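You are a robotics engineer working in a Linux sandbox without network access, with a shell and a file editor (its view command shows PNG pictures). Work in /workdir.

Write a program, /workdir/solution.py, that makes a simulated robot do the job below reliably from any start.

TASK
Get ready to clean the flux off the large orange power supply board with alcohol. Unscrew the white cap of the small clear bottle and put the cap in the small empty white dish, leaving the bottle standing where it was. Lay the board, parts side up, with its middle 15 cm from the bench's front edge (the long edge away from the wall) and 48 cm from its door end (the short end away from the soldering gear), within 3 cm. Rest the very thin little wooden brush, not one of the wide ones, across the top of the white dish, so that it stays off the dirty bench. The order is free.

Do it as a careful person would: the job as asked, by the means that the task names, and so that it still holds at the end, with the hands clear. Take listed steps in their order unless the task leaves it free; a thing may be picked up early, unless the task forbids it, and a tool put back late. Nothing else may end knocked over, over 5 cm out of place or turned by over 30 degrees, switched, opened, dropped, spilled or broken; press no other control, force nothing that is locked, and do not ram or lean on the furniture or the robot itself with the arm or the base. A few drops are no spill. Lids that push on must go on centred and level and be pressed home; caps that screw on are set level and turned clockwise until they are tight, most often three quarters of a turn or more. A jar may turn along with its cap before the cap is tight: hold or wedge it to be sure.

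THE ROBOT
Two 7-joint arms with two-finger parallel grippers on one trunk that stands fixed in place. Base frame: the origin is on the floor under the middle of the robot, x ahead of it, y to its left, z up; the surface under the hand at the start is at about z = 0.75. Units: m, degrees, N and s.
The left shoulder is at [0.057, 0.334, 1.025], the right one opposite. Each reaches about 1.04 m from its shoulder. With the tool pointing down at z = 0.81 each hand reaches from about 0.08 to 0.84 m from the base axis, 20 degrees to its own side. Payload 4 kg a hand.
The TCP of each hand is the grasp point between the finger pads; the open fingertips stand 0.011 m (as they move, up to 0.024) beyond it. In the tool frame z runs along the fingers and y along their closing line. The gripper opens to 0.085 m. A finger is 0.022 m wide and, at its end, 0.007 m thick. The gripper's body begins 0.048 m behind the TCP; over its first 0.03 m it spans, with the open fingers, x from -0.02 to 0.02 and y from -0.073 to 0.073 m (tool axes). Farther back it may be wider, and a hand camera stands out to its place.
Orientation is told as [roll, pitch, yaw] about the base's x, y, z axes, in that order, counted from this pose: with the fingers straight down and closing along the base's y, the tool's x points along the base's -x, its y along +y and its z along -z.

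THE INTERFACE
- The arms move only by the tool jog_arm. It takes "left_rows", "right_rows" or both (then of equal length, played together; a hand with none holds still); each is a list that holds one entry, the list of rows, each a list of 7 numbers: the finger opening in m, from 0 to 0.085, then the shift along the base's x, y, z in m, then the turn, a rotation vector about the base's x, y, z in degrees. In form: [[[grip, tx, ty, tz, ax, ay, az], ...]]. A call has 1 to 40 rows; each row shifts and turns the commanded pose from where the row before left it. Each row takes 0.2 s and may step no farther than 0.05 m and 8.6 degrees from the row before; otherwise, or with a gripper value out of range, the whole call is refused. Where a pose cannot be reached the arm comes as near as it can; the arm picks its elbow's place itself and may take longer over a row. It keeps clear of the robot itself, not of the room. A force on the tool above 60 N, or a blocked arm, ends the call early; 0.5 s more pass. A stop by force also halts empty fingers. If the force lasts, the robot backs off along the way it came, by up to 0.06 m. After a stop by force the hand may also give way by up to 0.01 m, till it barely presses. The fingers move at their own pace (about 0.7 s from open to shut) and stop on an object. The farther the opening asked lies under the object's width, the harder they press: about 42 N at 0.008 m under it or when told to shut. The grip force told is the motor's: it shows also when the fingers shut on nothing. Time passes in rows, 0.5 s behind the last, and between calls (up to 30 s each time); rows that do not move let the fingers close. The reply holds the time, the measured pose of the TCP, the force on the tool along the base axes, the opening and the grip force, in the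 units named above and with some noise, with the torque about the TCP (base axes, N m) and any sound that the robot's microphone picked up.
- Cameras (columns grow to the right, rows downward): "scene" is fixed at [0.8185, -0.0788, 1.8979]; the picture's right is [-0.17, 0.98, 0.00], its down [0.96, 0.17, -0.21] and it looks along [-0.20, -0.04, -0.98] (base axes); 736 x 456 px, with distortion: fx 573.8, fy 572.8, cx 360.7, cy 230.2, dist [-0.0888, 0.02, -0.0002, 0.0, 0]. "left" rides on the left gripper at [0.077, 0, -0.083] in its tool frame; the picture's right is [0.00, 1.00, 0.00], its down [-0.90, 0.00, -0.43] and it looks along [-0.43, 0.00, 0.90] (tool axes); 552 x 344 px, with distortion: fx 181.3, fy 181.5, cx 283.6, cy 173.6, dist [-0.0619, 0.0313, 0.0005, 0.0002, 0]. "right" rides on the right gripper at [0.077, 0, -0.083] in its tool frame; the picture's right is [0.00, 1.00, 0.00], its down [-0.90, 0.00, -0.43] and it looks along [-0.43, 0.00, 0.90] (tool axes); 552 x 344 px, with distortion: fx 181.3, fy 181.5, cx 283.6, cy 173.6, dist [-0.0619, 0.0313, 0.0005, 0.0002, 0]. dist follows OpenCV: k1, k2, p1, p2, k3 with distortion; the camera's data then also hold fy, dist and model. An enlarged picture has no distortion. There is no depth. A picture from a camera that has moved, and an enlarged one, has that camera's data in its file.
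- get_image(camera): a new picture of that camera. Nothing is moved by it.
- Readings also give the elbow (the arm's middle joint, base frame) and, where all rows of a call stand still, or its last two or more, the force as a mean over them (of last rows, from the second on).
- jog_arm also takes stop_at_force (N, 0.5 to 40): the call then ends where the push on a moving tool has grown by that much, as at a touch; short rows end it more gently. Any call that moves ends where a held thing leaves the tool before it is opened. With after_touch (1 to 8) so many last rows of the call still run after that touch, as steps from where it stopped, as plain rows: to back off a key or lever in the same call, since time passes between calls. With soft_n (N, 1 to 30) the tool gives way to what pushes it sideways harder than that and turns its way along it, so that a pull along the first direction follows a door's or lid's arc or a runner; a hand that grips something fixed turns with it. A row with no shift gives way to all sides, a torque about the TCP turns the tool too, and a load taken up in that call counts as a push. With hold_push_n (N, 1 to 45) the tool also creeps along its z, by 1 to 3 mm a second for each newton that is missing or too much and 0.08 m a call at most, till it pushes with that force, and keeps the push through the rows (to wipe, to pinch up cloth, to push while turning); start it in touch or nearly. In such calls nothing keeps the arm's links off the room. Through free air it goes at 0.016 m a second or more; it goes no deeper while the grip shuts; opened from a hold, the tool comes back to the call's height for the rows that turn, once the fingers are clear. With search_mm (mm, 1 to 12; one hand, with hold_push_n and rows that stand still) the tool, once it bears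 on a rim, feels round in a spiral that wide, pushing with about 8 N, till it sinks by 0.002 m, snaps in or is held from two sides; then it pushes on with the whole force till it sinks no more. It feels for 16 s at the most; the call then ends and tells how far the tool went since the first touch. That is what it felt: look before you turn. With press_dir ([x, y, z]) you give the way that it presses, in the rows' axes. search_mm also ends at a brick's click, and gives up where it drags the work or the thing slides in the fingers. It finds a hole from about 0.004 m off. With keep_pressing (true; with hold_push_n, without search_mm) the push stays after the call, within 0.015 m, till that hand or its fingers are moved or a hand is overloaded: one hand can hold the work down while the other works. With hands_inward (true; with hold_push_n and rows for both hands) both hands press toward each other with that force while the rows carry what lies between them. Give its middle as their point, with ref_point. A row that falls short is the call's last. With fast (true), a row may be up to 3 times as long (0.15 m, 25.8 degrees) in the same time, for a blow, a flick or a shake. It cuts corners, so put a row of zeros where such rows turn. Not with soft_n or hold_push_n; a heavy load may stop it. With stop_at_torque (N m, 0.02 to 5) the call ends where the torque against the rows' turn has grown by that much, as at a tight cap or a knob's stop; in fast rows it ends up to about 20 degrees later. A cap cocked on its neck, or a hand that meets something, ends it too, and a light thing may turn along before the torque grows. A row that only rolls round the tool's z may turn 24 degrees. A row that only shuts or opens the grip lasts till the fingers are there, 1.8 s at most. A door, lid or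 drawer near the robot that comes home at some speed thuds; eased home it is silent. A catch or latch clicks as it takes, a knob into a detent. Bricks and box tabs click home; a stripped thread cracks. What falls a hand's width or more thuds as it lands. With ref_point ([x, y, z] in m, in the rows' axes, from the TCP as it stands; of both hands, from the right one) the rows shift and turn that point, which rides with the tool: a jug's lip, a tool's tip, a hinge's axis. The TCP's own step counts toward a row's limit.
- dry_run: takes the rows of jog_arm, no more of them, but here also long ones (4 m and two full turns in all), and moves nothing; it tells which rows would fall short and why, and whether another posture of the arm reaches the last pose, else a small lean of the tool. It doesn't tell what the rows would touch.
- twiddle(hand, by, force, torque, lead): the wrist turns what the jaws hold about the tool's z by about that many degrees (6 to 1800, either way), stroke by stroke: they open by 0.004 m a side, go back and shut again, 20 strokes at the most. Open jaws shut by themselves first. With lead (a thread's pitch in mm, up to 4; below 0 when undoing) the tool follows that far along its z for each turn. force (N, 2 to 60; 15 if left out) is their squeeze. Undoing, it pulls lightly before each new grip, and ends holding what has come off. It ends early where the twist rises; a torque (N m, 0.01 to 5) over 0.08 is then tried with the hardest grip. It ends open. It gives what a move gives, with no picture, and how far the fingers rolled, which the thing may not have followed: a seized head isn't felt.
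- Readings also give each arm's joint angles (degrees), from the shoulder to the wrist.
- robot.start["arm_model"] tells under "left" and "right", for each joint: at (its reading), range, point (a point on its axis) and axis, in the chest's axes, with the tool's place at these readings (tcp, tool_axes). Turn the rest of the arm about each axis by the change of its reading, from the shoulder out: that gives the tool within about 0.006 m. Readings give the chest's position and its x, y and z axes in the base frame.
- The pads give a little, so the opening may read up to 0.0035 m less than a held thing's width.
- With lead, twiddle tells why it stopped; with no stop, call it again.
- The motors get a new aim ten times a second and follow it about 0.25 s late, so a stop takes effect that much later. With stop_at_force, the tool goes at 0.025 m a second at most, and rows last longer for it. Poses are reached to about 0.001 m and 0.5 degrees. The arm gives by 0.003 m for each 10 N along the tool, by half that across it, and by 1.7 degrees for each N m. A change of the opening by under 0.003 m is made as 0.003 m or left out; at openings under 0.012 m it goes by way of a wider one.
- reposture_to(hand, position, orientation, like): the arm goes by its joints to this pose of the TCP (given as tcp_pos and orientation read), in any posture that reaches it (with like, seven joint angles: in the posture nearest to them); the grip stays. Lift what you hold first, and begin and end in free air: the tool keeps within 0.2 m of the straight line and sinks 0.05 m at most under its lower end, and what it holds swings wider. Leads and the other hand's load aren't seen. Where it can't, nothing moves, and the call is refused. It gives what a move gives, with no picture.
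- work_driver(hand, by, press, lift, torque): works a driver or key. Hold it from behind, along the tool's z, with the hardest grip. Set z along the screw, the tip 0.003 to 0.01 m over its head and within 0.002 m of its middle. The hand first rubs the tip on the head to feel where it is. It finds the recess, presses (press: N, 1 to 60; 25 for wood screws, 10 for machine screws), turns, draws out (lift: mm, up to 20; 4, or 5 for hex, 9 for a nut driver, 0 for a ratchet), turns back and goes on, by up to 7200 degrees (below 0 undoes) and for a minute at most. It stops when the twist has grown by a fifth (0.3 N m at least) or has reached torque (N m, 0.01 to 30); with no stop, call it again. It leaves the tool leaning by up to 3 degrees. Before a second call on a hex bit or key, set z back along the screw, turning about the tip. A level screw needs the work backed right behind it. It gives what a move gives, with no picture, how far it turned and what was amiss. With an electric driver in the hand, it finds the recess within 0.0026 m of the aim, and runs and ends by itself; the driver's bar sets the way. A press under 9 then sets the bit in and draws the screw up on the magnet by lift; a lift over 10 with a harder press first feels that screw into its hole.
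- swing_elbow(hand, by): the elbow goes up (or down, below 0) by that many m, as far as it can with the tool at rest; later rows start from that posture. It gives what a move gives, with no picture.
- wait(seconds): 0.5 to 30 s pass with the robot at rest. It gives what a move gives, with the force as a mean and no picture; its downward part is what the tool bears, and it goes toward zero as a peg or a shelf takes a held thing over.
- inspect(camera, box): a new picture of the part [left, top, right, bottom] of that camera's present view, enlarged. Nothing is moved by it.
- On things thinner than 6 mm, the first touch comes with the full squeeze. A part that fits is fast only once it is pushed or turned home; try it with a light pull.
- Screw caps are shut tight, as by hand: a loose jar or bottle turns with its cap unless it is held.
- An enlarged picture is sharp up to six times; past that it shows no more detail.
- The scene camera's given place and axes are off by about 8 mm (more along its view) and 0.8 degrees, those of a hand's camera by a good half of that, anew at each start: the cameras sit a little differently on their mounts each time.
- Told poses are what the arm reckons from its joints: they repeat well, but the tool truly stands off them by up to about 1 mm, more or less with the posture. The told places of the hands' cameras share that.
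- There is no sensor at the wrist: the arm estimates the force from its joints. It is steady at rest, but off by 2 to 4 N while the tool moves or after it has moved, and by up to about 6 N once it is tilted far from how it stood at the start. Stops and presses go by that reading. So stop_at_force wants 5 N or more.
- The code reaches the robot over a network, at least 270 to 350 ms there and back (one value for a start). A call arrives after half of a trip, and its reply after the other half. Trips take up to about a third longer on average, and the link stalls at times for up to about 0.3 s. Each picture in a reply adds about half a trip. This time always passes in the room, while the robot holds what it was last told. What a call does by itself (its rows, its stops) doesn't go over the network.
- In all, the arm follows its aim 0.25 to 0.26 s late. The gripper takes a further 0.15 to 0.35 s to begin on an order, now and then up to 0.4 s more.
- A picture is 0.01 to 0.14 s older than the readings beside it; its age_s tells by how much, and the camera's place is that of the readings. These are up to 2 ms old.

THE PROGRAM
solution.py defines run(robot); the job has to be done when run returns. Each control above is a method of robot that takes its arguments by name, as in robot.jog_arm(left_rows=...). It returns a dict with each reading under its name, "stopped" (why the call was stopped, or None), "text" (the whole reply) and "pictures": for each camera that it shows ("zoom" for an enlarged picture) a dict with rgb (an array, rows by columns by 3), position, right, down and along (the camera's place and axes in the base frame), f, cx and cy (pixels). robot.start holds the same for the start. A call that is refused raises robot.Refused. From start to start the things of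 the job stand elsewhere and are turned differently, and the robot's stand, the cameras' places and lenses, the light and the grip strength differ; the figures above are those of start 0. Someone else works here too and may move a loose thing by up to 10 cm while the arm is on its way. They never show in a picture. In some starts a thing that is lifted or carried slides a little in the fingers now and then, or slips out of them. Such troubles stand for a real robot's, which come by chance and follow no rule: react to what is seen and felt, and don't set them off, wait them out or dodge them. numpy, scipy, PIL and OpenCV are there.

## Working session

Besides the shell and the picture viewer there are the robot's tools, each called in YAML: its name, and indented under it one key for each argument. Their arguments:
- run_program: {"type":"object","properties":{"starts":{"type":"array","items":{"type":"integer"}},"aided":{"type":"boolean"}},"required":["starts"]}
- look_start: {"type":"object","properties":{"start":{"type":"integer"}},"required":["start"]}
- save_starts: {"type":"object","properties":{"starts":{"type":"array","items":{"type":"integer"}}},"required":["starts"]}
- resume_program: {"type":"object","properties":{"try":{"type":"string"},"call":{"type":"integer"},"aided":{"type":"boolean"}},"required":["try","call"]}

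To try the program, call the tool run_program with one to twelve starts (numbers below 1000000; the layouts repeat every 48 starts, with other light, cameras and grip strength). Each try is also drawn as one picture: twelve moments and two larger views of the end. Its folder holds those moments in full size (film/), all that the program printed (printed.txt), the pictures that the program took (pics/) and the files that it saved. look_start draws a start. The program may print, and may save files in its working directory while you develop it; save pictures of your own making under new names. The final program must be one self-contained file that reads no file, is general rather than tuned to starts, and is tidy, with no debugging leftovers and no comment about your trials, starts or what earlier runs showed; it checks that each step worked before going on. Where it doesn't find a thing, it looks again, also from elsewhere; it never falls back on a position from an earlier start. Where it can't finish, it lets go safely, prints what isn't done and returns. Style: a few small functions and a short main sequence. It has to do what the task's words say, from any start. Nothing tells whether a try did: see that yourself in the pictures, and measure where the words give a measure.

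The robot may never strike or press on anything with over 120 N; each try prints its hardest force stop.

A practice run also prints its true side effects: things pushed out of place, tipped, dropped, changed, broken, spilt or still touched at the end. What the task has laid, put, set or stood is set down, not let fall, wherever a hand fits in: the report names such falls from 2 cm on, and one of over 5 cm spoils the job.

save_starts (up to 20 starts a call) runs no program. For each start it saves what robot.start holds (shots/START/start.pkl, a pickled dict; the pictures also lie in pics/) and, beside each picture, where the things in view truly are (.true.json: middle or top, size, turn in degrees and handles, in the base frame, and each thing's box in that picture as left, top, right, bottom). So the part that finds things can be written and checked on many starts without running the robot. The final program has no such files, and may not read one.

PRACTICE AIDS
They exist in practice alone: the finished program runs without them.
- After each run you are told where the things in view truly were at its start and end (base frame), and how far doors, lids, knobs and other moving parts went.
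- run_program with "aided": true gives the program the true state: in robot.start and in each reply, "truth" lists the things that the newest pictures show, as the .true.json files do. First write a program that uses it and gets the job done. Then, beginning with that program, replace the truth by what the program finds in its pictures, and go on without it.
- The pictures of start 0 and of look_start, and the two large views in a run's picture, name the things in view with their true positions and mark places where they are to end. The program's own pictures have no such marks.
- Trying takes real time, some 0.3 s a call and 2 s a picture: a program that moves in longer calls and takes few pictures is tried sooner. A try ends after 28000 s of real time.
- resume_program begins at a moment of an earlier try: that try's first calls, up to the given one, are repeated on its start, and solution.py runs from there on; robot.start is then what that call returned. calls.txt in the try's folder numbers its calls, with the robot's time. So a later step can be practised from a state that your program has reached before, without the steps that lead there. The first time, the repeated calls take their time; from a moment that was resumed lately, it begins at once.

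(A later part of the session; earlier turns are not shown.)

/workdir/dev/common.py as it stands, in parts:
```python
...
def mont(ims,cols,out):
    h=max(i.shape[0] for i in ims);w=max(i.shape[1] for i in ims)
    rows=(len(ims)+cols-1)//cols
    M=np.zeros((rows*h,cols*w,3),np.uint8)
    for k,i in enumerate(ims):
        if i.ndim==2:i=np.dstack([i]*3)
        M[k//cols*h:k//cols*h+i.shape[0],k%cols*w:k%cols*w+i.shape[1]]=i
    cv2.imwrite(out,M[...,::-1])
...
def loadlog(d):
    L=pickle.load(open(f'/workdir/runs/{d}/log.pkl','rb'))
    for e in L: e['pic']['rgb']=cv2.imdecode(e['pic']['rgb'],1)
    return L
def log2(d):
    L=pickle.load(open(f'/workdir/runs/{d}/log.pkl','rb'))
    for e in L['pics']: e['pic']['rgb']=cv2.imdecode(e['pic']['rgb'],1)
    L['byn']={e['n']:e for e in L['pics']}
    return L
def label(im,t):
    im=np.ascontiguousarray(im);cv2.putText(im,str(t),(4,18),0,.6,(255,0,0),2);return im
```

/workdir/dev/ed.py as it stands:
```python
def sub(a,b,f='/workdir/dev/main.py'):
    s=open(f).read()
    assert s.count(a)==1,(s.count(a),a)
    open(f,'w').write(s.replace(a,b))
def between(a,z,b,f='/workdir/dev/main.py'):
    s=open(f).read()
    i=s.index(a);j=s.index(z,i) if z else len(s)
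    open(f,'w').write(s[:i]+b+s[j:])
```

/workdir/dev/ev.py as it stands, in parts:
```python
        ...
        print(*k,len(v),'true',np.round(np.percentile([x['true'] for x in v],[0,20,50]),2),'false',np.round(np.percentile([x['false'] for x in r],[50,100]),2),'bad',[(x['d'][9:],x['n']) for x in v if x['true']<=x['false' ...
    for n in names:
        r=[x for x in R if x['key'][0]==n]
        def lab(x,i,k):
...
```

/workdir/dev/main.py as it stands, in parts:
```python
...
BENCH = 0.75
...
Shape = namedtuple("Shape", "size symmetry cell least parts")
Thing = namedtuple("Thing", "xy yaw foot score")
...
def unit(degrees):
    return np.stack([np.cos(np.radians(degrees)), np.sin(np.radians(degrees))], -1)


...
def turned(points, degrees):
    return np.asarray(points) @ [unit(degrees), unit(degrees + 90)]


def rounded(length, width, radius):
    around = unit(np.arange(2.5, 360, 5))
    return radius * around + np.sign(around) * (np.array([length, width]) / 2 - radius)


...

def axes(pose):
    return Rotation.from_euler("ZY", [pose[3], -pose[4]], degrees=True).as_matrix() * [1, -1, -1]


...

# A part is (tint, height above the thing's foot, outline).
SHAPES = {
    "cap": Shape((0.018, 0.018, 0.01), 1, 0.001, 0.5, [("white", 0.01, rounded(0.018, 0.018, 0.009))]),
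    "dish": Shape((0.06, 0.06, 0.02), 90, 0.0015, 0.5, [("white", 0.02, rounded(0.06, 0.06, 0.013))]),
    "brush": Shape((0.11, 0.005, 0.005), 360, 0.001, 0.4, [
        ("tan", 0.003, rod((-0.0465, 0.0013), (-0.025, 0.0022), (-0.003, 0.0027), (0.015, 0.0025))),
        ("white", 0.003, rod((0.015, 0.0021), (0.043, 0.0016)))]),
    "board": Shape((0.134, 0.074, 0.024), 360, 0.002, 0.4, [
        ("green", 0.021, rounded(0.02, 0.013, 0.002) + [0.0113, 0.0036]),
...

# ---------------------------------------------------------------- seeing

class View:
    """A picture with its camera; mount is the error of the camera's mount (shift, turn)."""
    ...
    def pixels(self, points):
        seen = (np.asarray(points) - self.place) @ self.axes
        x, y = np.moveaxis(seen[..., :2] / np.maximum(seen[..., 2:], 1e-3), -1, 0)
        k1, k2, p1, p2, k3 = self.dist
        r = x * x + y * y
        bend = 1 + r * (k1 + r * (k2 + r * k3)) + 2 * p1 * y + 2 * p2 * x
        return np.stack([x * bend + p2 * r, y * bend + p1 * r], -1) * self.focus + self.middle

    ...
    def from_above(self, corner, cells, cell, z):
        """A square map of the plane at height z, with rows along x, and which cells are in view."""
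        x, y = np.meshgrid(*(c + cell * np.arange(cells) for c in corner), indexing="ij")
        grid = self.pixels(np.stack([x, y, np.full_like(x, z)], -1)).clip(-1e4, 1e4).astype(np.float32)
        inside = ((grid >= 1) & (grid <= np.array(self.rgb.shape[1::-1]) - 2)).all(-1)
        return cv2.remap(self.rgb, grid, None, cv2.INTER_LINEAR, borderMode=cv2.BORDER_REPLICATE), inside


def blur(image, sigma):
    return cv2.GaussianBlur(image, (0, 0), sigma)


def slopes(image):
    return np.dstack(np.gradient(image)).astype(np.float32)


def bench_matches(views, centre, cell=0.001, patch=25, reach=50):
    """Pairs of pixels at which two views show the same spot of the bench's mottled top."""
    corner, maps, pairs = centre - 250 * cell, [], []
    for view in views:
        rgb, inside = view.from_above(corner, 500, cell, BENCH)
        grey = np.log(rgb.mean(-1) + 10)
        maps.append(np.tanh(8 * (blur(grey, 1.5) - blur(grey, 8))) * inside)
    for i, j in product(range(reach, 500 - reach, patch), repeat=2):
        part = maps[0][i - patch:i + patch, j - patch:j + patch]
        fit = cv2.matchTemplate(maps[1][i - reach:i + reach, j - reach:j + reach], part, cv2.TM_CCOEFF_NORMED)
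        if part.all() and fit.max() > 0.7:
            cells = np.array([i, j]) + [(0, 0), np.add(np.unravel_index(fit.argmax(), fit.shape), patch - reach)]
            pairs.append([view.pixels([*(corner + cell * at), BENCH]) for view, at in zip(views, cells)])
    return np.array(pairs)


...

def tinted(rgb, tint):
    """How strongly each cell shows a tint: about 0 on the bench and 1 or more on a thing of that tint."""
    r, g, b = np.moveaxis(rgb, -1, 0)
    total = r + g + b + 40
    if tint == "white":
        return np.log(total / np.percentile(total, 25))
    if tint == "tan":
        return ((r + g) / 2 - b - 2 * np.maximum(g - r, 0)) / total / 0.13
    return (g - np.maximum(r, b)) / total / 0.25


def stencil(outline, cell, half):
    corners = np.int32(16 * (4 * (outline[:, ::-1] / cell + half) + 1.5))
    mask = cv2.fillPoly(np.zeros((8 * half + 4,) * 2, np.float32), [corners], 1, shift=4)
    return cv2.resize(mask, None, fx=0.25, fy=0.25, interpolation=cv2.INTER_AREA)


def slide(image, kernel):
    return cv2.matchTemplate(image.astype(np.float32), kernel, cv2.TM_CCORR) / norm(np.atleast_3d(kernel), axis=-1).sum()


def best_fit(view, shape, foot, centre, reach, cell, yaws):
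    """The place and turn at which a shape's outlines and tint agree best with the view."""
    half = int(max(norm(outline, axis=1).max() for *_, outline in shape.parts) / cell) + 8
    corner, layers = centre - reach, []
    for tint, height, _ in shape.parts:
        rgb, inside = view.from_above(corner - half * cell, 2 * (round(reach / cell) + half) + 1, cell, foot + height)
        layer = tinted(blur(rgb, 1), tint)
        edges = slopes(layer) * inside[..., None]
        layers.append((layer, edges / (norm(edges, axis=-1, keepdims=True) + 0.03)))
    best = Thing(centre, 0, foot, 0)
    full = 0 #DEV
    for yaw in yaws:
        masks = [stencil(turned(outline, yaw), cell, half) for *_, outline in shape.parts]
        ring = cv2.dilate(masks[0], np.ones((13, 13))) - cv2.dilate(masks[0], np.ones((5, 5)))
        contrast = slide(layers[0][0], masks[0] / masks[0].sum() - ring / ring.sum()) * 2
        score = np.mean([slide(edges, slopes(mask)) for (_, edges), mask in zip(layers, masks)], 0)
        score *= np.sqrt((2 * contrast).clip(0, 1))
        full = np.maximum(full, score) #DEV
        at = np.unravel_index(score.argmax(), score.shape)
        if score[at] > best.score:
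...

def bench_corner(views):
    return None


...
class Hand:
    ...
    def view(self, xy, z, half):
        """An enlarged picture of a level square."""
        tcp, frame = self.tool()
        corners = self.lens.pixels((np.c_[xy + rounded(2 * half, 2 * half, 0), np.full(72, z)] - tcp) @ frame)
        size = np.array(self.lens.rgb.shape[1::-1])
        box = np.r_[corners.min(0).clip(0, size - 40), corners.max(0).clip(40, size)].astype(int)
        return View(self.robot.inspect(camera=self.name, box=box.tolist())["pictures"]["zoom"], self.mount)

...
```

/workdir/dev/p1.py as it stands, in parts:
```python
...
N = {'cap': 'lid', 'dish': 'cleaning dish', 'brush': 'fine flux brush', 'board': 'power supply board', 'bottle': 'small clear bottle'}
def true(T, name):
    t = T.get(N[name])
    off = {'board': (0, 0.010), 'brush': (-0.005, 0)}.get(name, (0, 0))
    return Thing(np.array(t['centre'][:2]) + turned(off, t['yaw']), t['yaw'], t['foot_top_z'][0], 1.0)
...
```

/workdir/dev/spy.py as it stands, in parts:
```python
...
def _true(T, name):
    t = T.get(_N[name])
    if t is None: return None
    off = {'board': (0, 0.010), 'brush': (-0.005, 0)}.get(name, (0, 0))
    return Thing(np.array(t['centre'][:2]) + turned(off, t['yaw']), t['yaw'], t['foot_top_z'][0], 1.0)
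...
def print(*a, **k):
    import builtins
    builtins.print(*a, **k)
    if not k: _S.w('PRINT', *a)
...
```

View /workdir/dev/m0.png

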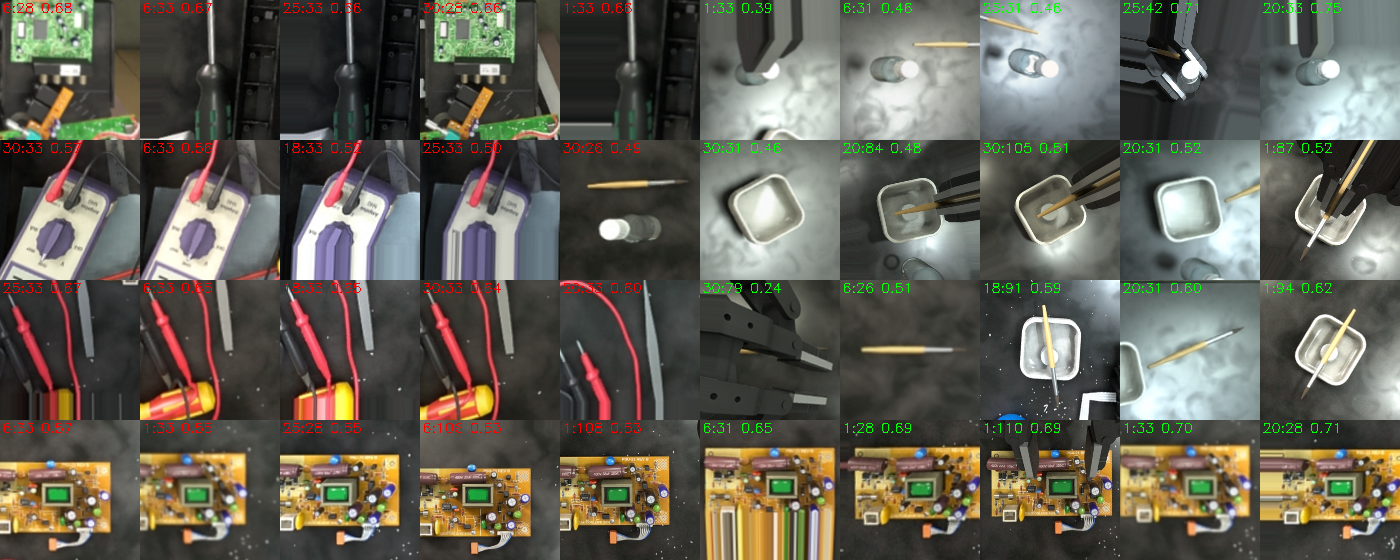

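```bash
cd /workdir/dev && cat > t1.py <<'EOF'
import glob
from common import *
from main import *
from p1 import true,N
rows=[]
for p in sorted(glob.glob('../runs/00[678]*')):
    d=os.path.basename(p)
    L=loadlog(d) if d[2]=='6' else log2(d)['pics']
    for cam in ('left','right'):
        r=[]
        for e in L:
            if e['cam']!=cam or 'dist' in e['pic'] or N['brush'] not in e['T']:continue
            t=true(e['T'],'brush')
            if t.foot>.76:continue
            v=View(e['pic']);rgb,ins=v.from_above(t.xy-.06,120,.001,.753)
            if not ins.all():continue
            R,G,B=np.moveaxis(blur(rgb,1),-1,0);x=(np.minimum(R,G)-B-2*np.maximum(G-R,0))/(R+G+B+40)
            r.append((np.percentile(x,99.3),np.median(x)))
        if r: r=np.array(r);print(d[9:],cam[0],np.round([r[:,0].min(),r[:,0].max(),r[:,1].min(),r[:,1].max()],2),end=' ; ')
EOF
python t1.py; python - <<'EOF'
from ed import *
between('def tinted(rgb','def bench_corner','''def tinted(rgb, tint):
    """How bright each cell is, or how strongly it shows a colour."""
    r, g, b = np.moveaxis(rgb, -1, 0)
    total = r + g + b + 40
    if tint == "white":
        return np.log(total)
    colour = (np.minimum(g, 3 * r - 2 * g) - b if tint == "tan" else g - np.maximum(r, b)) / total
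    return (10 * (colour - np.median(colour).clip(-0.03, 0.03)) - 0.2).clip(0, 1.5)


def best_fit(view, shape, foot, centre, reach, cell, yaws):
    """The place and turn at which a shape's outlines agree best with the edges in a view."""
    margin = round(0.7 * max(shape.size) / cell)
    cells = 2 * (round(reach / cell) + margin) + 1
    corner, layers, edges = centre - cells // 2 * cell, [], []
    for tint, height, _ in shape.parts:
        rgb, inside = view.from_above(corner, cells, cell, foot + height)
        layer = tinted(blur(rgb, 1), tint)
        slope = np.array(np.gradient(layer)) * inside
        layers.append(layer * inside)
        edges.append((slope / np.hypot(norm(slope, axis=0), 0.025)).reshape(2, -1))
    places = np.argwhere(layers[0][margin:-margin, margin:-margin] > 0.2) + margin
    index, best = places @ [cells, 1], Thing(centre, 0, foot, 0)
    full = np.zeros((cells, cells)) #DEV
    for yaw in yaws:
        score = np.zeros(len(places), np.float32)
        for (_, _, outline), (along_x, along_y) in zip(shape.parts, edges):
            points, inward = turned(outline, yaw).astype(np.float32)
            for offset, (x, y) in zip(np.rint(points / cell).astype(int) @ [cells, 1], inward):
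                match = along_x[index + offset] * x + along_y[index + offset] * y
                score += match * match * match / (len(points) * len(edges))
        full.flat[index] = np.maximum(full.flat[index], score) #DEV
        if score.max(initial=0) > best.score:
            best = Thing(corner + cell * places[score.argmax()], yaw, foot, float(score.max()))
    best_fit.full = corner, cell, full #DEV
    return best


def find(view, name, foot, centre, reach):
    shape = SHAPES[name]
    rough = best_fit(view, shape, foot, centre, reach, shape.cell, range(0, shape.symmetry, 4))
    find.full = best_fit.full #DEV
    fine = best_fit(view, shape, foot, rough.xy, 0.004, shape.cell / 3, rough.yaw + np.arange(-3, 4))
    return fine._replace(score=rough.score)


''')
between('def rounded(','def axes(','''def outline(corners, count=40):
    """Evenly spaced points along an anticlockwise polygon, and the inward direction at each."""
    loop = np.vstack([corners, corners[:1]])
    lengths = np.r_[0, np.cumsum(norm(np.diff(loop, axis=0), axis=1))]
    marks = (np.arange(count) + 0.5) * lengths[-1] / count
    before, after = (np.transpose([np.interp(marks + step, lengths, c) for c in loop.T]) for step in (-1e-4, 1e-4))
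    return np.array([(before + after) / 2, turned(after - before, 90) / 2e-4])


def rounded(length, width, radius, centre=(0, 0)):
    around = unit(np.arange(2.5, 360, 5))
    return outline(radius * around + np.sign(around) * (np.array([length, width]) / 2 - radius) + centre)


def rod(*sections):
    """The outline of a rod along x from its (x, radius) sections."""
    return outline(np.vstack([np.multiply(sections, [1, -1]), sections[::-1]]))


''')
between('    "board": Shape(','# ---------------------------------------------------------------- seeing','''    "board": Shape((0.156, 0.081, 0.024), 360, 0.0015, 0.4, [
        ("green", 0.021, rounded(0.02, 0.013, 0.002)),
        ("tan", 0.003, rounded(0.133, 0.074, 0.001, BOARD_MIDDLE))]),
    "bottle": Shape((0.029, 0.029, 0.063), 1, 0.001, 0.5, [("white", 0.061, rounded(0.0145, 0.0145, 0.00725))]),
}


''')
sub('# A part is','BOARD_MIDDLE = (-0.0113, -0.0036)\n# A part is')
between('def slopes(','def bench_matches','')
sub("corners = self.lens.pixels((np.c_[xy + rounded(2 * half, 2 * half, 0), np.full(72, z)] - tcp) @ frame)",
    "corners = self.lens.pixels((np.r_[xy, z] + list(product((-half, half), (-half, half), [0])) - tcp) @ frame)")
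sub("'board': (0, 0.010)","'board': (0.0113, 0.0136)",'p1.py');sub("'board': (0, 0.010)","'board': (0.0113, 0.0136)",'spy.py')
EOF
time python ev.py cap,dish,brush,board 007_start1 '008*'
```

```text
0 l [0.11 0.12 0.04 0.04] ; 0 r [0.12 0.12 0.03 0.03] ; 10 l [0.09 0.12 0.   0.02] ; 10 r [0.1  0.1  0.01 0.01] ; 17 l [ 0.09  0.1  -0.01 -0.  ] ; 17 r [ 0.11  0.11 -0.01 -0.01] ; 2 l [0.08 0.09 0.02 0.02] ; 2 r [0.09 0.09 0.03 0.03] ; 20 l [ 0.11  0.12 -0.02 -0.01] ; 20 r [ 0.09  0.09 -0.1  -0.1 ] ; 25 l [ 0.07  0.07 -0.03 -0.02] ; 28 l [0.11 0.12 0.02 0.02] ; 28 r [ 0.11  0.11 -0.04 -0.04] ; 29 l [ 0.08  0.1  -0.03 -0.02] ; 29 r [ 0.1   0.1  -0.06 -0.06] ; 3 l [ 0.09  0.09 -0.1  -0.09] ; 3 r [ 0.09  0.09 -0.13 -0.13] ; 30 l [0.11 0.12 0.03 0.03] ; 30 r [ 0.09  0.09 -0.03 -0.03] ; 4 l [ 0.1   0.1  -0.02 -0.01] ; 4 r [ 0.08  0.08 -0.04 -0.04] ; 6 l [0.09 0.11 0.02 0.02] ; 6 r [0.07 0.07 0.01 0.01] ; 1 l [0.11 0.12 0.02 0.03] ; 1 r [ 0.1   0.1  -0.02 -0.02] ; 18 r [ 0.09  0.1  -0.07 -0.05] ; 20 l [ 0.11  0.12 -0.04 -0.01] ; 20 r [ 0.09  0.09 -0.1  -0.1 ] ; 25 l [ 0.1   0.11 -0.03 -0.02] ; 25 r [ 0.07  0.07 -0.07 -0.07] ; 30 l [ 0.12  0.12 -0.01  0.03] ; 30 r [ 0.11  0.12 -0.01  0.02] ; 4 l [ 0.1   0.11 -0.02 -0.  ] ; 6 l [0.11 0.12 0.02 0.03] ; board close left 0.75 6 true [0.65 0.66 0.7 ] false [0.13 0.17] bad [] mean [ 0.7 -0.3  0. ] max [1.6 0.8 1. ] t 0.2
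board close right 0.75 8 true [0.68 0.7  0.73] false [0.12 0.14] bad [] mean [ 0.8 -0.4  0.4] max [1.6 1.3 1. ] t 0.2
board survey left 0.75 3 true [0.6  0.62 0.63] false [0.24 0.42] bad [] mean [ 0.6  2.  -0.3] max [1.1 2.7 1. ] t 0.4
board survey right 0.75 8 true [0.68 0.68 0.71] false [0.11 0.36] bad [] mean [ 0.   0.3 -0.6] max [1.6 2.8 1. ] t 0.3
brush close left 0.75 12 true [0.77 0.84 0.86] false [0.   0.45] bad [] mean [-0.1  0.5  0.1] max [4.  1.5 1. ] t 0.3
brush close left 0.77 6 true [0.73 0.75 0.8 ] false [0.   0.37] bad [] mean [0.8 0.1 0. ] max [2.2 1.3 1. ] t 0.3
brush close right 0.75 4 true [0.24 0.61 0.87] false [0. 0.] bad [] mean [-6.9 -0.1 -3.2] max [31.3  1.8 14. ] t 0.3
brush close right 0.77 1 true [0.72 0.72 0.72] false [0. 0.] bad [] mean [14.1 -0.3  0. ] max [14.1  0.3  0. ] t 0.3
brush survey left 0.75 6 true [0.68 0.71 0.71] false [0.48 0.56] bad [] mean [0.9 0.1 0.8] max [4.1 1.7 3. ] t 1.0
brush survey right 0.75 6 true [0.71 0.77 0.84] false [0.55 0.67] bad [] mean [ 0.8 -1.   1. ] max [1.7 1.9 2. ] t 0.8
cap close left 0.803 12 true [0.75 0.83 0.88] false [0.48 0.52] bad [] mean [-0.7 -0.7  0. ] max [2.  2.3 0. ] t 0.0
cap close right 0.803 16 true [0.95 0.96 0.97] false [0.55 0.71] bad [] mean [ 0.4 -0.6  0. ] max [2. 2. 0.] t 0.0
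cap survey left 0.803 8 true [0.84 0.87 0.94] false [0.6  0.67] bad [] mean [-0.3 -1.   0. ] max [1.7 2.3 0. ] t 0.2
cap survey right 0.803 10 true [0.54 0.77 0.93] false [0.58 0.74] bad [('1', 33)] mean [-0.9 -0.6  0. ] max [1.7 1.3 0. ] t 0.2
dish close left 0.75 18 true [0.54 0.69 0.81] false [0.34 0.52] bad [] mean [-0.1  0.2 -0.7] max [12.  7.  6.] t 0.1
dish close right 0.75 1 true [0.83 0.83 0.83] false [0.39 0.39] bad [] mean [ 1.  -0.5  0. ] max [1.  0.5 0. ] t 0.1
dish survey left 0.75 6 true [0.85 0.9  0.93] false [0.5  0.59] bad [] mean [-1.3 -0.8  0. ] max [3.  2.5 1. ] t 0.7
dish survey right 0.75 6 true [0.7  0.7  0.79] false [0.48 0.63] bad [] mean [-1.2 -1.2 -0.2] max [2.5 1.5 1. ] t 0.7
real	0m44.916s
user	1m14.109s
sys	0m2.931s
```

View /workdir/dev/m0.png

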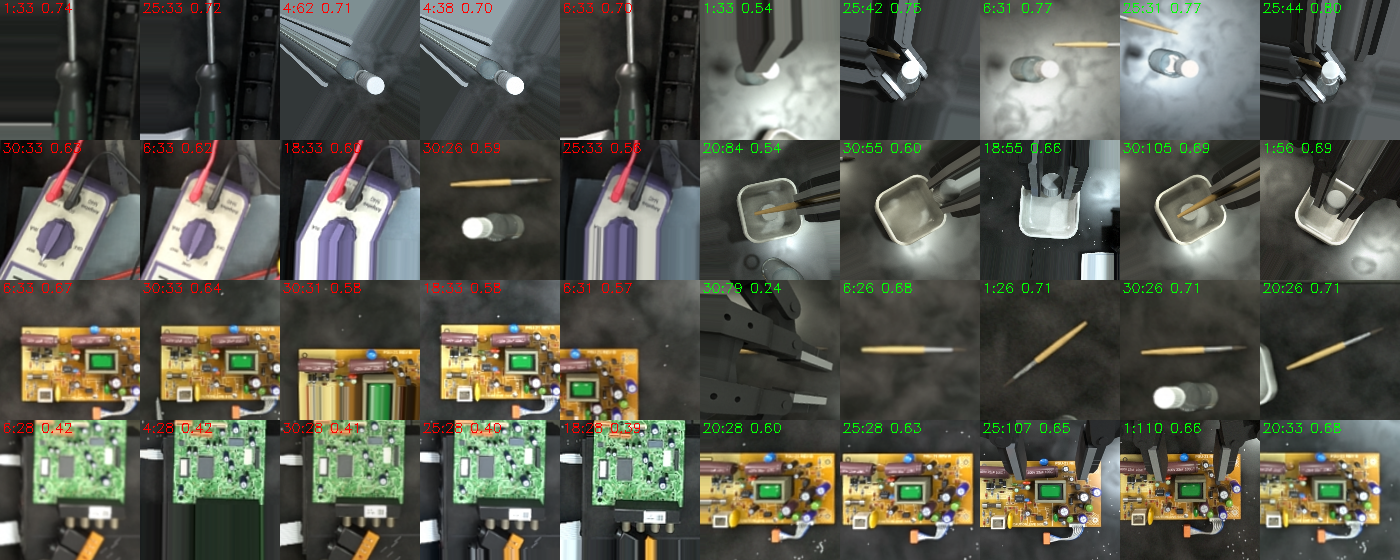

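```bash
cd /workdir/dev && python - <<'EOF'
from ed import *
sub("        return np.log(total)\n","        return total / 400\n")
sub("0.025)).reshape(2, -1))","0.04)).reshape(2, -1))")
sub("""    for n in names:
        r=[x""","""    big=[]
    for x in sorted([x for x in R if x['vis'] and x['true']>x['false']],key=lambda x:-norm(x['err'][:2]))[:6]:
        print(x['key'],x['d'],x['n'],np.round(x['err'],1),round(x['true'],2));big.append(label(log2(x['d'])['byn'][x['n']]['pic']['rgb'],x['d'][9:]+':%d'%x['n']))
    mont(big,3,'m1.png')
    for n in names:
        r=[x""",'ev.py')
EOF
time python ev.py cap,dish,brush 007_start1 '008*'
```

```text
brush close left 0.75 12 true [0.73 0.79 0.8 ] false [0.   0.42] bad [] mean [0.2 0.3 0.3] max [4.  1.4 1. ] t 0.3
brush close left 0.77 6 true [0.71 0.72 0.77] false [0.   0.35] bad [] mean [0.8 0.1 0. ] max [2.2 1.3 1. ] t 0.3
brush close right 0.75 4 true [0.2  0.58 0.83] false [0. 0.] bad [] mean [-8.6 -0.  -3.8] max [30.9  2.1 16. ] t 0.3
brush close right 0.77 1 true [0.69 0.69 0.69] false [0. 0.] bad [] mean [14.1 -0.3  0. ] max [14.1  0.3  0. ] t 0.2
brush survey left 0.75 6 true [0.64 0.65 0.65] false [0.46 0.54] bad [] mean [0.6 0.1 1. ] max [3.9 1.7 3. ] t 1.0
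brush survey right 0.75 6 true [0.64 0.71 0.81] false [0.54 0.63] bad [] mean [ 0.6 -1.1  1.2] max [1.7 2.1 3. ] t 0.8
cap close left 0.803 12 true [0.76 0.82 0.88] false [0.36 0.41] bad [] mean [-0.7 -0.7  0. ] max [2.  2.3 0. ] t 0.0
cap close right 0.803 16 true [0.95 0.95 0.97] false [0.43 0.58] bad [] mean [ 0.4 -0.6  0. ] max [2. 2. 0.] t 0.0
cap survey left 0.803 8 true [0.86 0.88 0.94] false [0.51 0.64] bad [] mean [-0.3 -1.1  0. ] max [1.7 2.3 0. ] t 0.2
cap survey right 0.803 10 true [0.54 0.79 0.93] false [0.53 0.67] bad [('1', 33)] mean [-0.9 -0.6  0. ] max [1.7 1.3 0. ] t 0.2
dish close left 0.75 18 true [0.52 0.66 0.77] false [0.28 0.45] bad [] mean [-0.2  0.3 -0.3] max [12.  7.  6.] t 0.1
dish close right 0.75 1 true [0.8 0.8 0.8] false [0.28 0.28] bad [] mean [ 1.  -0.5  1. ] max [1.  0.5 1. ] t 0.1
dish survey left 0.75 6 true [0.86 0.91 0.93] false [0.45 0.52] bad [] mean [-1.5 -0.7 -0.3] max [3.5 1.5 1. ] t 0.7
dish survey right 0.75 6 true [0.68 0.69 0.8 ] false [0.43 0.6 ] bad [] mean [-1.2 -1.2 -0.2] max [2.5 1.5 1. ] t 0.7
('brush', 'close', 'right', 0.75) 008_start30 79 [-30.9   2.1 -16. ] 0.2
('brush', 'close', 'right', 0.77) 008_start18 91 [14.1 -0.3  0. ] 0.69
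('dish', 'close', 'left', 0.75) 008_start30 55 [12.  7.  0.] 0.53
('brush', 'survey', 'left', 0.75) 007_start1 26 [ 3.9  1.3 -2. ] 0.65
('brush', 'close', 'left', 0.75) 008_start30 97 [-4.   0.5  0. ] 0.85
('dish', 'survey', 'left', 0.75) 008_start6 28 [-3.5 -1.5  0. ] 0.91
real	0m37.077s
user	1m1.513s
sys	0m2.089s
```

View /workdir/dev/m1.png

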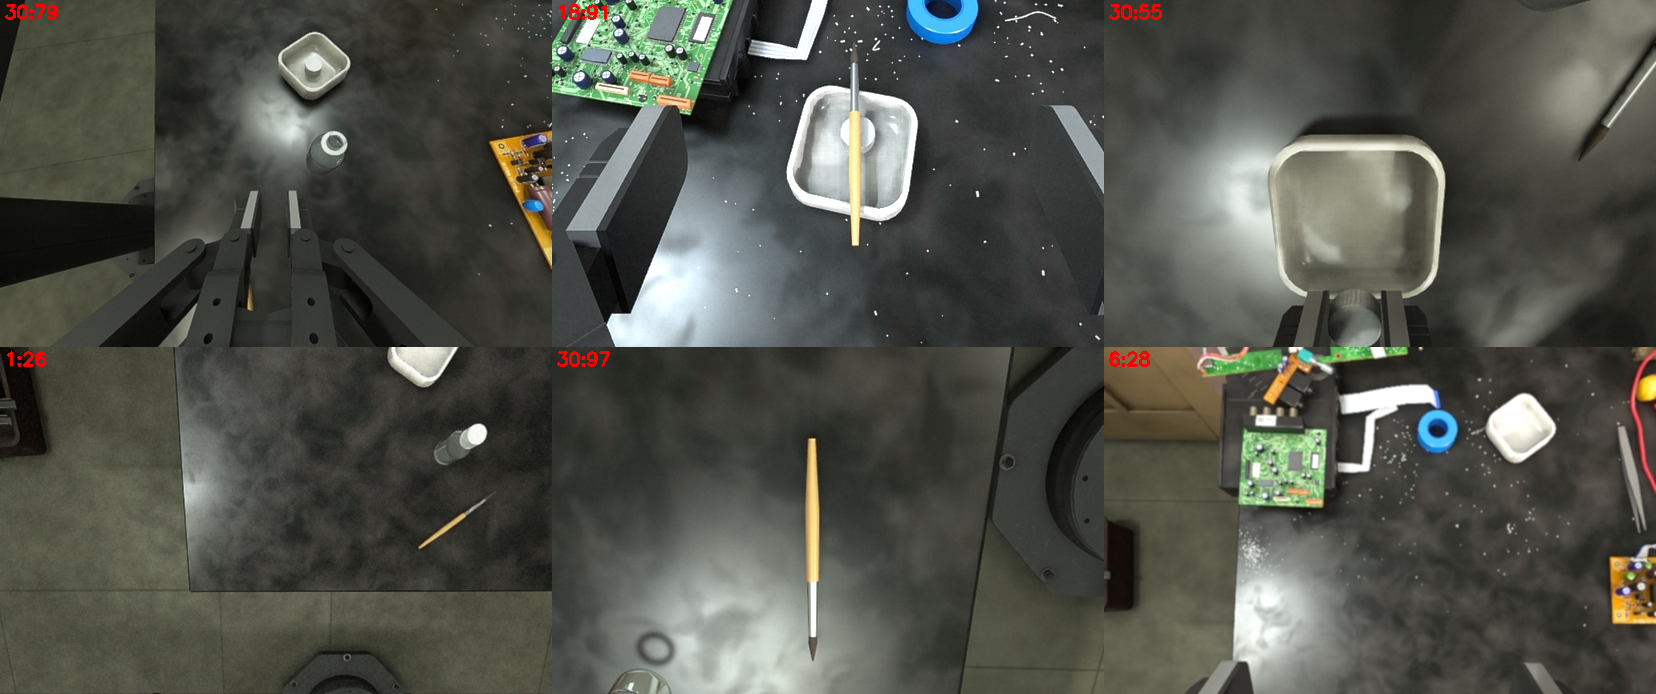

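```bash
cd /workdir/dev && cp main.py main_bak.py && run(){ echo "--- $1"; python ev.py $2 007_start1 '008*' | cut -c1-150 | grep -v "^(" ; }
python - <<'EOF'
from ed import *
sub("score += match * match * match / (len(points) * len(edges))","score += np.square(match * match) * (0.7 + 0.3 * match) / (len(points) * len(edges))")
EOF
run "even4, 0.4 reversed" cap,dish,brush,board
python - <<'EOF'
from ed import *
sub("np.square(match * match) * (0.7 + 0.3 * match)","np.square(match * match * match) * (0.7 + 0.3 * match)")
sub("0.04)).reshape(2, -1))","0.025)).reshape(2, -1))")
EOF
run "even6 eps .025" cap,dish,brush,board
```

```text
--- even4, 0.4 reversed
board close left 0.75 6 true [0.64 0.65 0.67] false [0.16 0.2 ] bad [] mean [ 0.7 -0.3  0.5] max [1.6 0.8 1. ] t 0.3
board close right 0.75 8 true [0.63 0.67 0.71] false [0.14 0.16] bad [] mean [ 0.7 -0.4  0.9] max [1.6 1.3 2. ] t 0.2
board survey left 0.75 3 true [0.59 0.6  0.61] false [0.21 0.37] bad [] mean [1.4 1.7 1. ] max [1.6 2.7 3. ] t 0.4
board survey right 0.75 8 true [0.64 0.64 0.66] false [0.14 0.31] bad [] mean [ 0.   0.2 -0.5] max [1.6 2.8 1. ] t 0.3
brush close left 0.75 12 true [0.7  0.75 0.77] false [0.   0.41] bad [] mean [ 0.7 -0.   0.8] max [2.  1.3 2. ] t 0.3
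brush close left 0.77 6 true [0.69 0.7  0.74] false [0.   0.34] bad [] mean [0.8 0.1 0. ] max [1.9 1.1 1. ] t 0.3
brush close right 0.75 4 true [0.22 0.57 0.8 ] false [0. 0.] bad [] mean [-7.  -0.5 -3.8] max [24.3  1.6 16. ] t 0.3
brush close right 0.77 1 true [0.69 0.69 0.69] false [0. 0.] bad [] mean [ 1.6 -0.5 -1. ] max [1.6 0.5 1. ] t 0.3
brush survey left 0.75 6 true [0.61 0.62 0.63] false [0.43 0.56] bad [] mean [0.5 0.7 0.3] max [3.4 2.7 3. ] t 1.0
brush survey right 0.75 6 true [0.63 0.68 0.76] false [0.54 0.59] bad [] mean [ 0.7 -0.6  0.3] max [1.9 2.8 2. ] t 0.8
cap close left 0.803 12 true [0.73 0.78 0.85] false [0.31 0.38] bad [] mean [-0.7 -0.7  0. ] max [2.  2.3 0. ] t 0.0
cap close right 0.803 16 true [0.92 0.93 0.95] false [0.38 0.49] bad [] mean [ 0.4 -0.6  0. ] max [2. 2. 0.] t 0.0
cap survey left 0.803 8 true [0.81 0.84 0.92] false [0.48 0.58] bad [] mean [-0.3 -1.1  0. ] max [1.7 2.3 0. ] t 0.2
cap survey right 0.803 10 true [0.51 0.72 0.91] false [0.5  0.62] bad [('1', 33)] mean [-0.9 -0.6  0. ] max [1.7 1.3 0. ] t 0.2
dish close left 0.75 18 true [0.61 0.68 0.76] false [0.26 0.38] bad [] mean [-0.8 -0.1  0. ] max [3. 1. 2.] t 0.1
dish close right 0.75 1 true [0.78 0.78 0.78] false [0.27 0.27] bad [] mean [ 1.  -0.5  1. ] max [1.  0.5 1. ] t 0.0
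dish survey left 0.75 6 true [0.82 0.88 0.91] false [0.48 0.52] bad [] mean [-1.3 -0.8  0. ] max [3. 2. 1.] t 0.7
dish survey right 0.75 6 true [0.65 0.7  0.76] false [0.47 0.59] bad [] mean [-1.3 -1.2 -0.2] max [2.5 1.5 1. ] t 0.8
--- even6 eps .025
board close left 0.75 6 true [0.63 0.64 0.66] false [0.16 0.2 ] bad [] mean [ 0.7 -0.3  0.7] max [1.6 0.8 2. ] t 0.2
board close right 0.75 8 true [0.62 0.66 0.69] false [0.14 0.16] bad [] mean [ 0.7 -0.4  0.9] max [1.6 1.3 2. ] t 0.2
board survey left 0.75 3 true [0.57 0.58 0.6 ] false [0.21 0.37] bad [] mean [1.3 1.9 1. ] max [1.6 2.7 3. ] t 0.4
board survey right 0.75 8 true [0.63 0.63 0.65] false [0.14 0.31] bad [] mean [ 0.   0.3 -0.5] max [1.6 2.8 1. ] t 0.4
brush close left 0.75 12 true [0.72 0.78 0.8 ] false [0.   0.41] bad [] mean [-0.1  0.2  0.4] max [4.  1.9 2. ] t 0.3
brush close left 0.77 6 true [0.71 0.71 0.76] false [0.   0.34] bad [] mean [0.7 0.  0. ] max [1.9 1.1 1. ] t 0.3
brush close right 0.75 4 true [0.24 0.59 0.83] false [0. 0.] bad [] mean [-8.2 -0.3 -4. ] max [26.   1.6 16. ] t 0.3
brush close right 0.77 1 true [0.7 0.7 0.7] false [0. 0.] bad [] mean [ 1.6 -0.5 -1. ] max [1.6 0.5 1. ] t 0.3
brush survey left 0.75 6 true [0.64 0.64 0.65] false [0.44 0.55] bad [] mean [0.4 0.7 0.3] max [2.7 2.7 3. ] t 1.1
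brush survey right 0.75 6 true [0.65 0.7  0.79] false [0.55 0.59] bad [] mean [ 0.4 -1.   1. ] max [1.7 2.1 2. ] t 0.9
cap close left 0.803 12 true [0.72 0.77 0.84] false [0.31 0.38] bad [] mean [-0.6 -0.7  0. ] max [2.  2.3 0. ] t 0.0
cap close right 0.803 16 true [0.93 0.93 0.96] false [0.4  0.53] bad [] mean [ 0.4 -0.6  0. ] max [2. 2. 0.] t 0.0
cap survey left 0.803 8 true [0.83 0.86 0.93] false [0.49 0.58] bad [] mean [-0.3 -1.1  0. ] max [1.7 2.3 0. ] t 0.2
cap survey right 0.803 10 true [0.52 0.78 0.92] false [0.5  0.63] bad [('1', 33)] mean [-0.9 -0.6  0. ] max [1.7 1.3 0. ] t 0.2
dish close left 0.75 18 true [0.62 0.68 0.76] false [0.28 0.4 ] bad [] mean [-0.8 -0.1  0.1] max [3. 1. 2.] t 0.1
dish close right 0.75 1 true [0.78 0.78 0.78] false [0.28 0.28] bad [] mean [ 1.  -0.5  1. ] max [1.  0.5 1. ] t 0.1
dish survey left 0.75 6 true [0.84 0.9  0.92] false [0.48 0.51] bad [] mean [-1.4 -0.7 -0.3] max [3.5 1.5 1. ] t 0.8
dish survey right 0.75 6 true [0.68 0.73 0.79] false [0.48 0.6 ] bad [] mean [-1.3 -1.2 -0.2] max [2.5 1.5 1. ] t 0.8
```

```bash
cd /workdir/dev && python - <<'EOF'
from ed import *
between('def bench_corner','# ---------------------------------------------------------------- the hands','''def bench_corner(views, cell=0.002, cells=400):
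    """The corner of the bench's front edge and door end: the long edges on which all views agree."""
    start, edges = np.array([0.2, -0.15]), []
    for view in views:
        rgb, inside = view.from_above(start, cells, cell, BENCH)
        slope = norm(np.gradient(np.log(blur(rgb, 1) + 10), axis=(0, 1)), axis=-1) * inside
        edges.append((slope / np.hypot(norm(slope, axis=0), 0.04)) ** 4)
    shared = np.sum(edges, 0) ** 2 - np.sum(np.square(edges), 0)
    places, corners = np.argwhere(np.ones((cells, cells))), []
    for yaw in np.arange(-15, 15.1, 0.5):
        across = np.rint(turned(places, -yaw)).astype(int).T + cells
        lines = [np.bincount(index, strength.ravel()) for index, strength in zip(across, shared)]
        xy = start + cell * turned([line.argmax() - cells for line in lines], yaw)
        corners.append(Thing(xy, yaw, BENCH, lines[0].max() * lines[1].max()))
        if yaw == 0: bench_corner.lines = lines #DEV
    return max(corners, key=lambda corner: corner.score)


''')
EOF
cat > t2.py <<'EOF'
import glob,sys,time
from common import *
from main import *
from p1 import true,N
for p in [p for a in sys.argv[1:] for p in sorted(glob.glob('../runs/'+a))]:
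    d=os.path.basename(p);L=log2(d)
    E=[e for e in L['pics'] if e['kind']=='get_image'][:10]
    V=[View(e['pic'],L['mounts'][e['cam']]) for e in E]
    T={}
    for e in E:T.update(e['T'])
    t0=time.time();c=bench_corner(V);r=[]
    for l in bench_corner.lines:
        k=l.argmax();m=l.copy();m[k-7:k+8]=0;r+=[l[k],m.max()]
    print(d,np.round((c.xy-true(T,'bottle').xy-[-.16,.3])*1e3),c.yaw,np.round(r),round(time.time()-t0,1))
EOF
python t2.py 007_start1 '008*'
```

```text
007_start1 [-2.  1.] 0.5 [7348. 1209. 1380.  623.] 0.9
008_start18 [2. 4.] 0.0 [5615. 1737. 2046. 1150.] 0.7
008_start20 [   2. -283.] -0.5 [6706. 1488. 1112.  855.] 0.7
008_start25 [   4. -499.] 0.5 [5106. 1080.  676.  659.] 0.7
008_start30 [2. 2.] 0.0 [4599. 3211. 1629. 1626.] 0.7
008_start4 [0. 2.] 0.0 [6881. 2151. 2002. 1022.] 0.7
008_start6 [   1. -452.] -0.5 [4808. 3269. 1035.  876.] 0.7
```

```bash
cd /workdir/dev && cat > t3.py <<'EOF'
import glob,sys,time
from common import *
from main import *
ims=[]
for d in ('008_start20','008_start25','008_start6','008_start30'):
    L=log2(d)
    E=[e for e in L['pics'] if e['kind']=='get_image'][:10]
    V=[View(e['pic'],L['mounts'][e['cam']]) for e in E]
    M=[v.from_above([.2,-.15],400,.002,BENCH) for v in V]
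    edges=[]
    for rgb,inside in M:
        slope = norm(np.gradient(np.log(blur(rgb, 1) + 10), axis=(0, 1)), axis=-1) * inside
        edges.append((slope / np.hypot(norm(slope, axis=0), 0.04)) ** 4)
    shared = np.sum(edges, 0) ** 2 - np.sum(np.square(edges), 0)
    r,g,b=np.moveaxis(blur(M[4][0],1),-1,0);ol=(g-b)/(r+g+b+40)
    ims+=[(M[4][0]*1.5).clip(0,255).astype(np.uint8),(128+2000*(ol-np.median(ol))).clip(0,255).astype(np.uint8),(M[1][0]*1.5).clip(0,255).astype(np.uint8),(np.sqrt(shared.sum(0).clip(0))*50).clip(0,255).astype(np.uint8)]
mont([cv2.resize(i,(300,300),interpolation=cv2.INTER_AREA) for i in ims],4,'m0.png')
EOF
python t3.py
```

```text
(no output)
```

View /workdir/dev/m0.png

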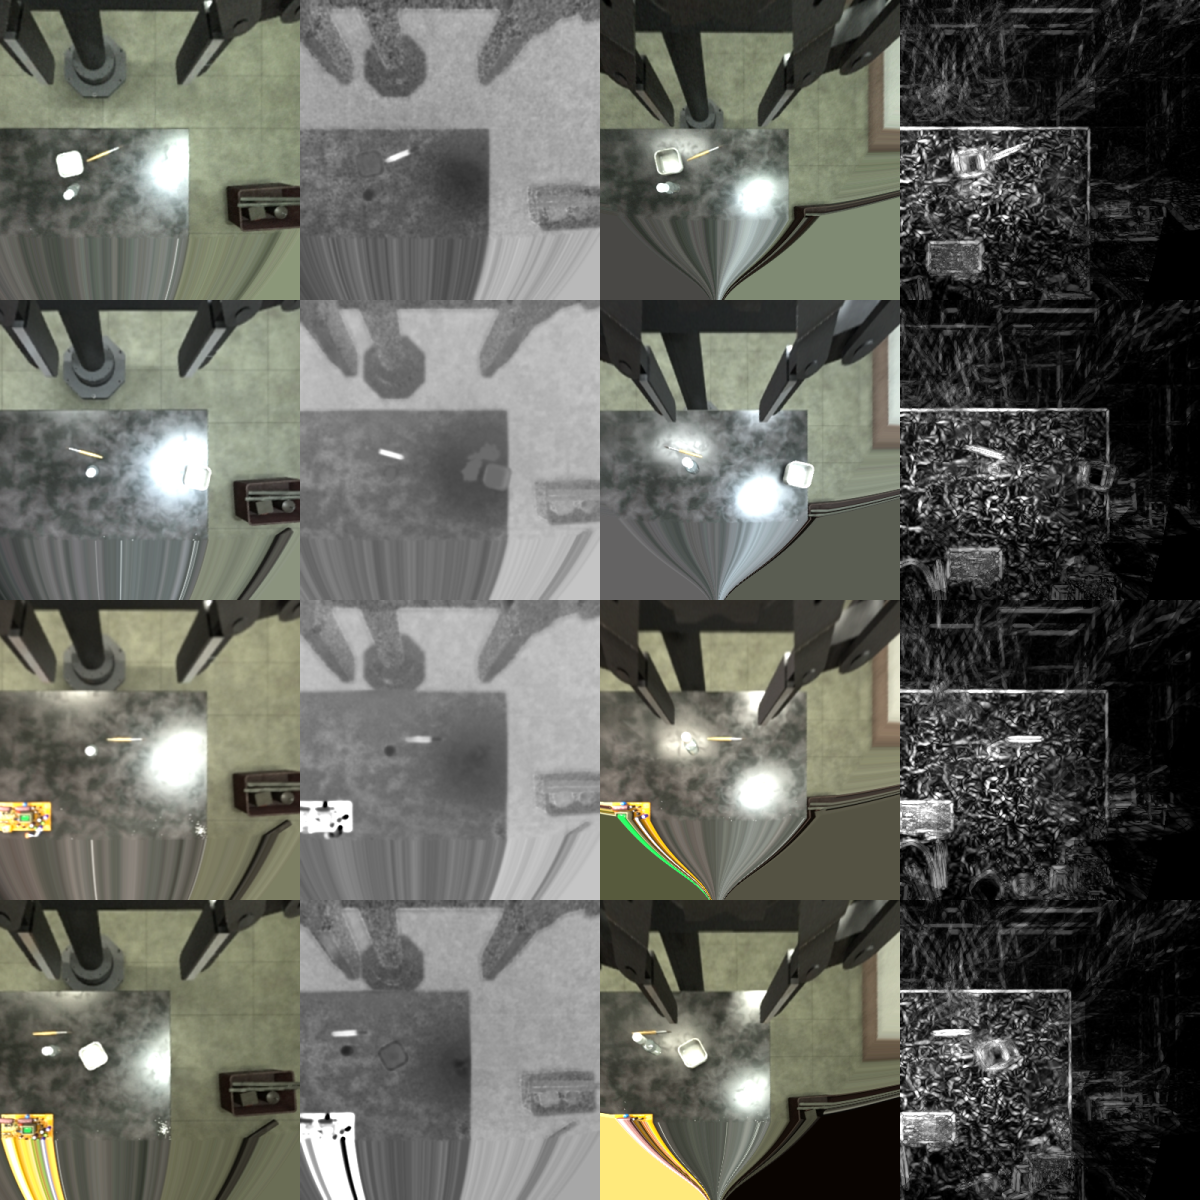

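```bash
cd /workdir/dev && python - <<'EOF'
from ed import *
between('def bench_corner','# ---------------------------------------------------------------- the hands','')
sub("""0.00725))]),
}""","""0.00725))]),
    "corner": Shape((0.3, 0.3, 0), 360, 0.004, 0.6, [
        ("grey", 0, outline([(0.2, 0), (0, 0), (0, -0.2), (0.2, -0.2)], 80)[:, :40])]),
}""")
sub("""        return total / 400
""","""        return total / 400
    if tint == "grey":
        return 2 + 10 * (b - g) / total
""")
EOF
cat > t2.py <<'EOF'
import glob,sys,time
from common import *
from main import *
import main
from p1 import true,N
ims=[]
for p in [p for a in sys.argv[1:] for p in sorted(glob.glob('../runs/'+a))]:
    d=os.path.basename(p);L=log2(d)
    F=[f for f in L['finds'] if f['name']=='dish' and f['reach']>.2]
    V=[View(L['byn'][f['n']]['pic'],f['mount']) for f in F]
    T={}
    for e in L['pics'][:10]:T.update(e['T'])
    t0=time.time();C=[find(v,'corner',BENCH,f['centre'],.27) for v,f in zip(V[:4],F)]
    print(d,'corner',np.round((C[0].xy-true(T,'bottle').xy-[-.16,.3])*1e3),C[0].yaw,np.round([c.score for c in C],2),round(time.time()-t0,1))
    print('    cap in dish',np.round([find(v,'cap',BENCH+.004,true(T,'dish').xy,.02).score for v in V[:12]],2))
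    B=[find(v,'bottle',BENCH,f['centre'],.27) for v,f in zip(V[:8],F)]
    print('    bottle',[(round(b.score,2),int(1e3*norm(b.xy-true(T,'bottle').xy))) for b in B])
    for v in V[4:8:2]:ims.append(v.from_above(true(T,'bottle').xy-.02,200,.0002,.811)[0].astype(np.uint8))
mont(ims,7,'m0.png')
EOF
python t2.py 007_start1 '008*'
```

```text
007_start1 corner [1. 2.] 0 [0.76 0.64 0.42 0.34] 1.6
    cap in dish [0.18 0.21 0.26 0.3  0.23 0.89 0.31 0.56 0.29 0.62 0.33 0.44]
    bottle [(0.78, 4), (0.7, 5), (0.8, 1), (0.76, 271), (0.63, 4), (0.88, 107), (0.59, 6), (0.72, 271)]
008_start18 corner [1. 3.] 0 [0.79 0.67 0.43 0.41] 1.6
    cap in dish [0.   0.26 0.   0.29 0.   0.9  0.   0.6  0.   0.68 0.   0.44]
    bottle [(0.77, 5), (0.6, 190), (0.58, 3), (0.75, 226), (0.63, 4), (0.89, 275), (0.62, 3), (0.71, 226)]
008_start20 corner [3. 3.] 0 [0.74 0.66 0.45 0.32] 1.5
    cap in dish [0.29 0.   0.38 0.   0.9  0.   0.91 0.   0.31 0.   0.51 0.  ]
    bottle [(0.67, 4), (0.74, 4), (0.73, 2), (0.73, 215), (0.91, 71), (0.65, 198), (0.93, 74), (0.72, 214)]
008_start25 corner [2. 4.] 0 [0.77 0.66 0.41 0.35] 1.6
    cap in dish [0.28 0.25 0.   0.   0.54 0.49 0.   0.   0.4  0.37 0.   0.  ]
    bottle [(0.58, 3), (0.67, 263), (0.57, 2), (0.73, 275), (0.62, 3), (0.73, 263), (0.42, 20), (0.74, 275)]
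008_start30 corner [1. 1.] 0 [0.57 0.66 0.42 0.45] 1.6
    cap in dish [0.19 0.   0.33 0.   0.88 0.   0.6  0.   0.88 0.   0.57 0.  ]
    bottle [(0.7, 5), (0.6, 220), (0.8, 1), (0.67, 251), (0.91, 115), (0.59, 170), (0.66, 76), (0.72, 250)]
008_start4 corner [0. 3.] 0 [0.77 0.67 0.45 0.35] 1.7
    cap in dish [0.   0.2  0.   0.27 0.   0.19 0.   0.22 0.   0.23 0.   0.17]
    bottle [(0.8, 4), (0.75, 4), (0.63, 2), (0.74, 276), (0.69, 5), (0.77, 5), (0.62, 3), (0.72, 276)]
008_start6 corner [1. 1.] 0 [0.74 0.6  0.42 0.43] 1.8
    cap in dish [0.   0.2  0.   0.19 0.   0.34 0.   0.67 0.   0.38 0.   0.57]
    bottle [(0.7, 5), (0.65, 209), (0.6, 182), (0.76, 295), (0.6, 2), (0.6, 210), (0.56, 8), (0.72, 295)]
```

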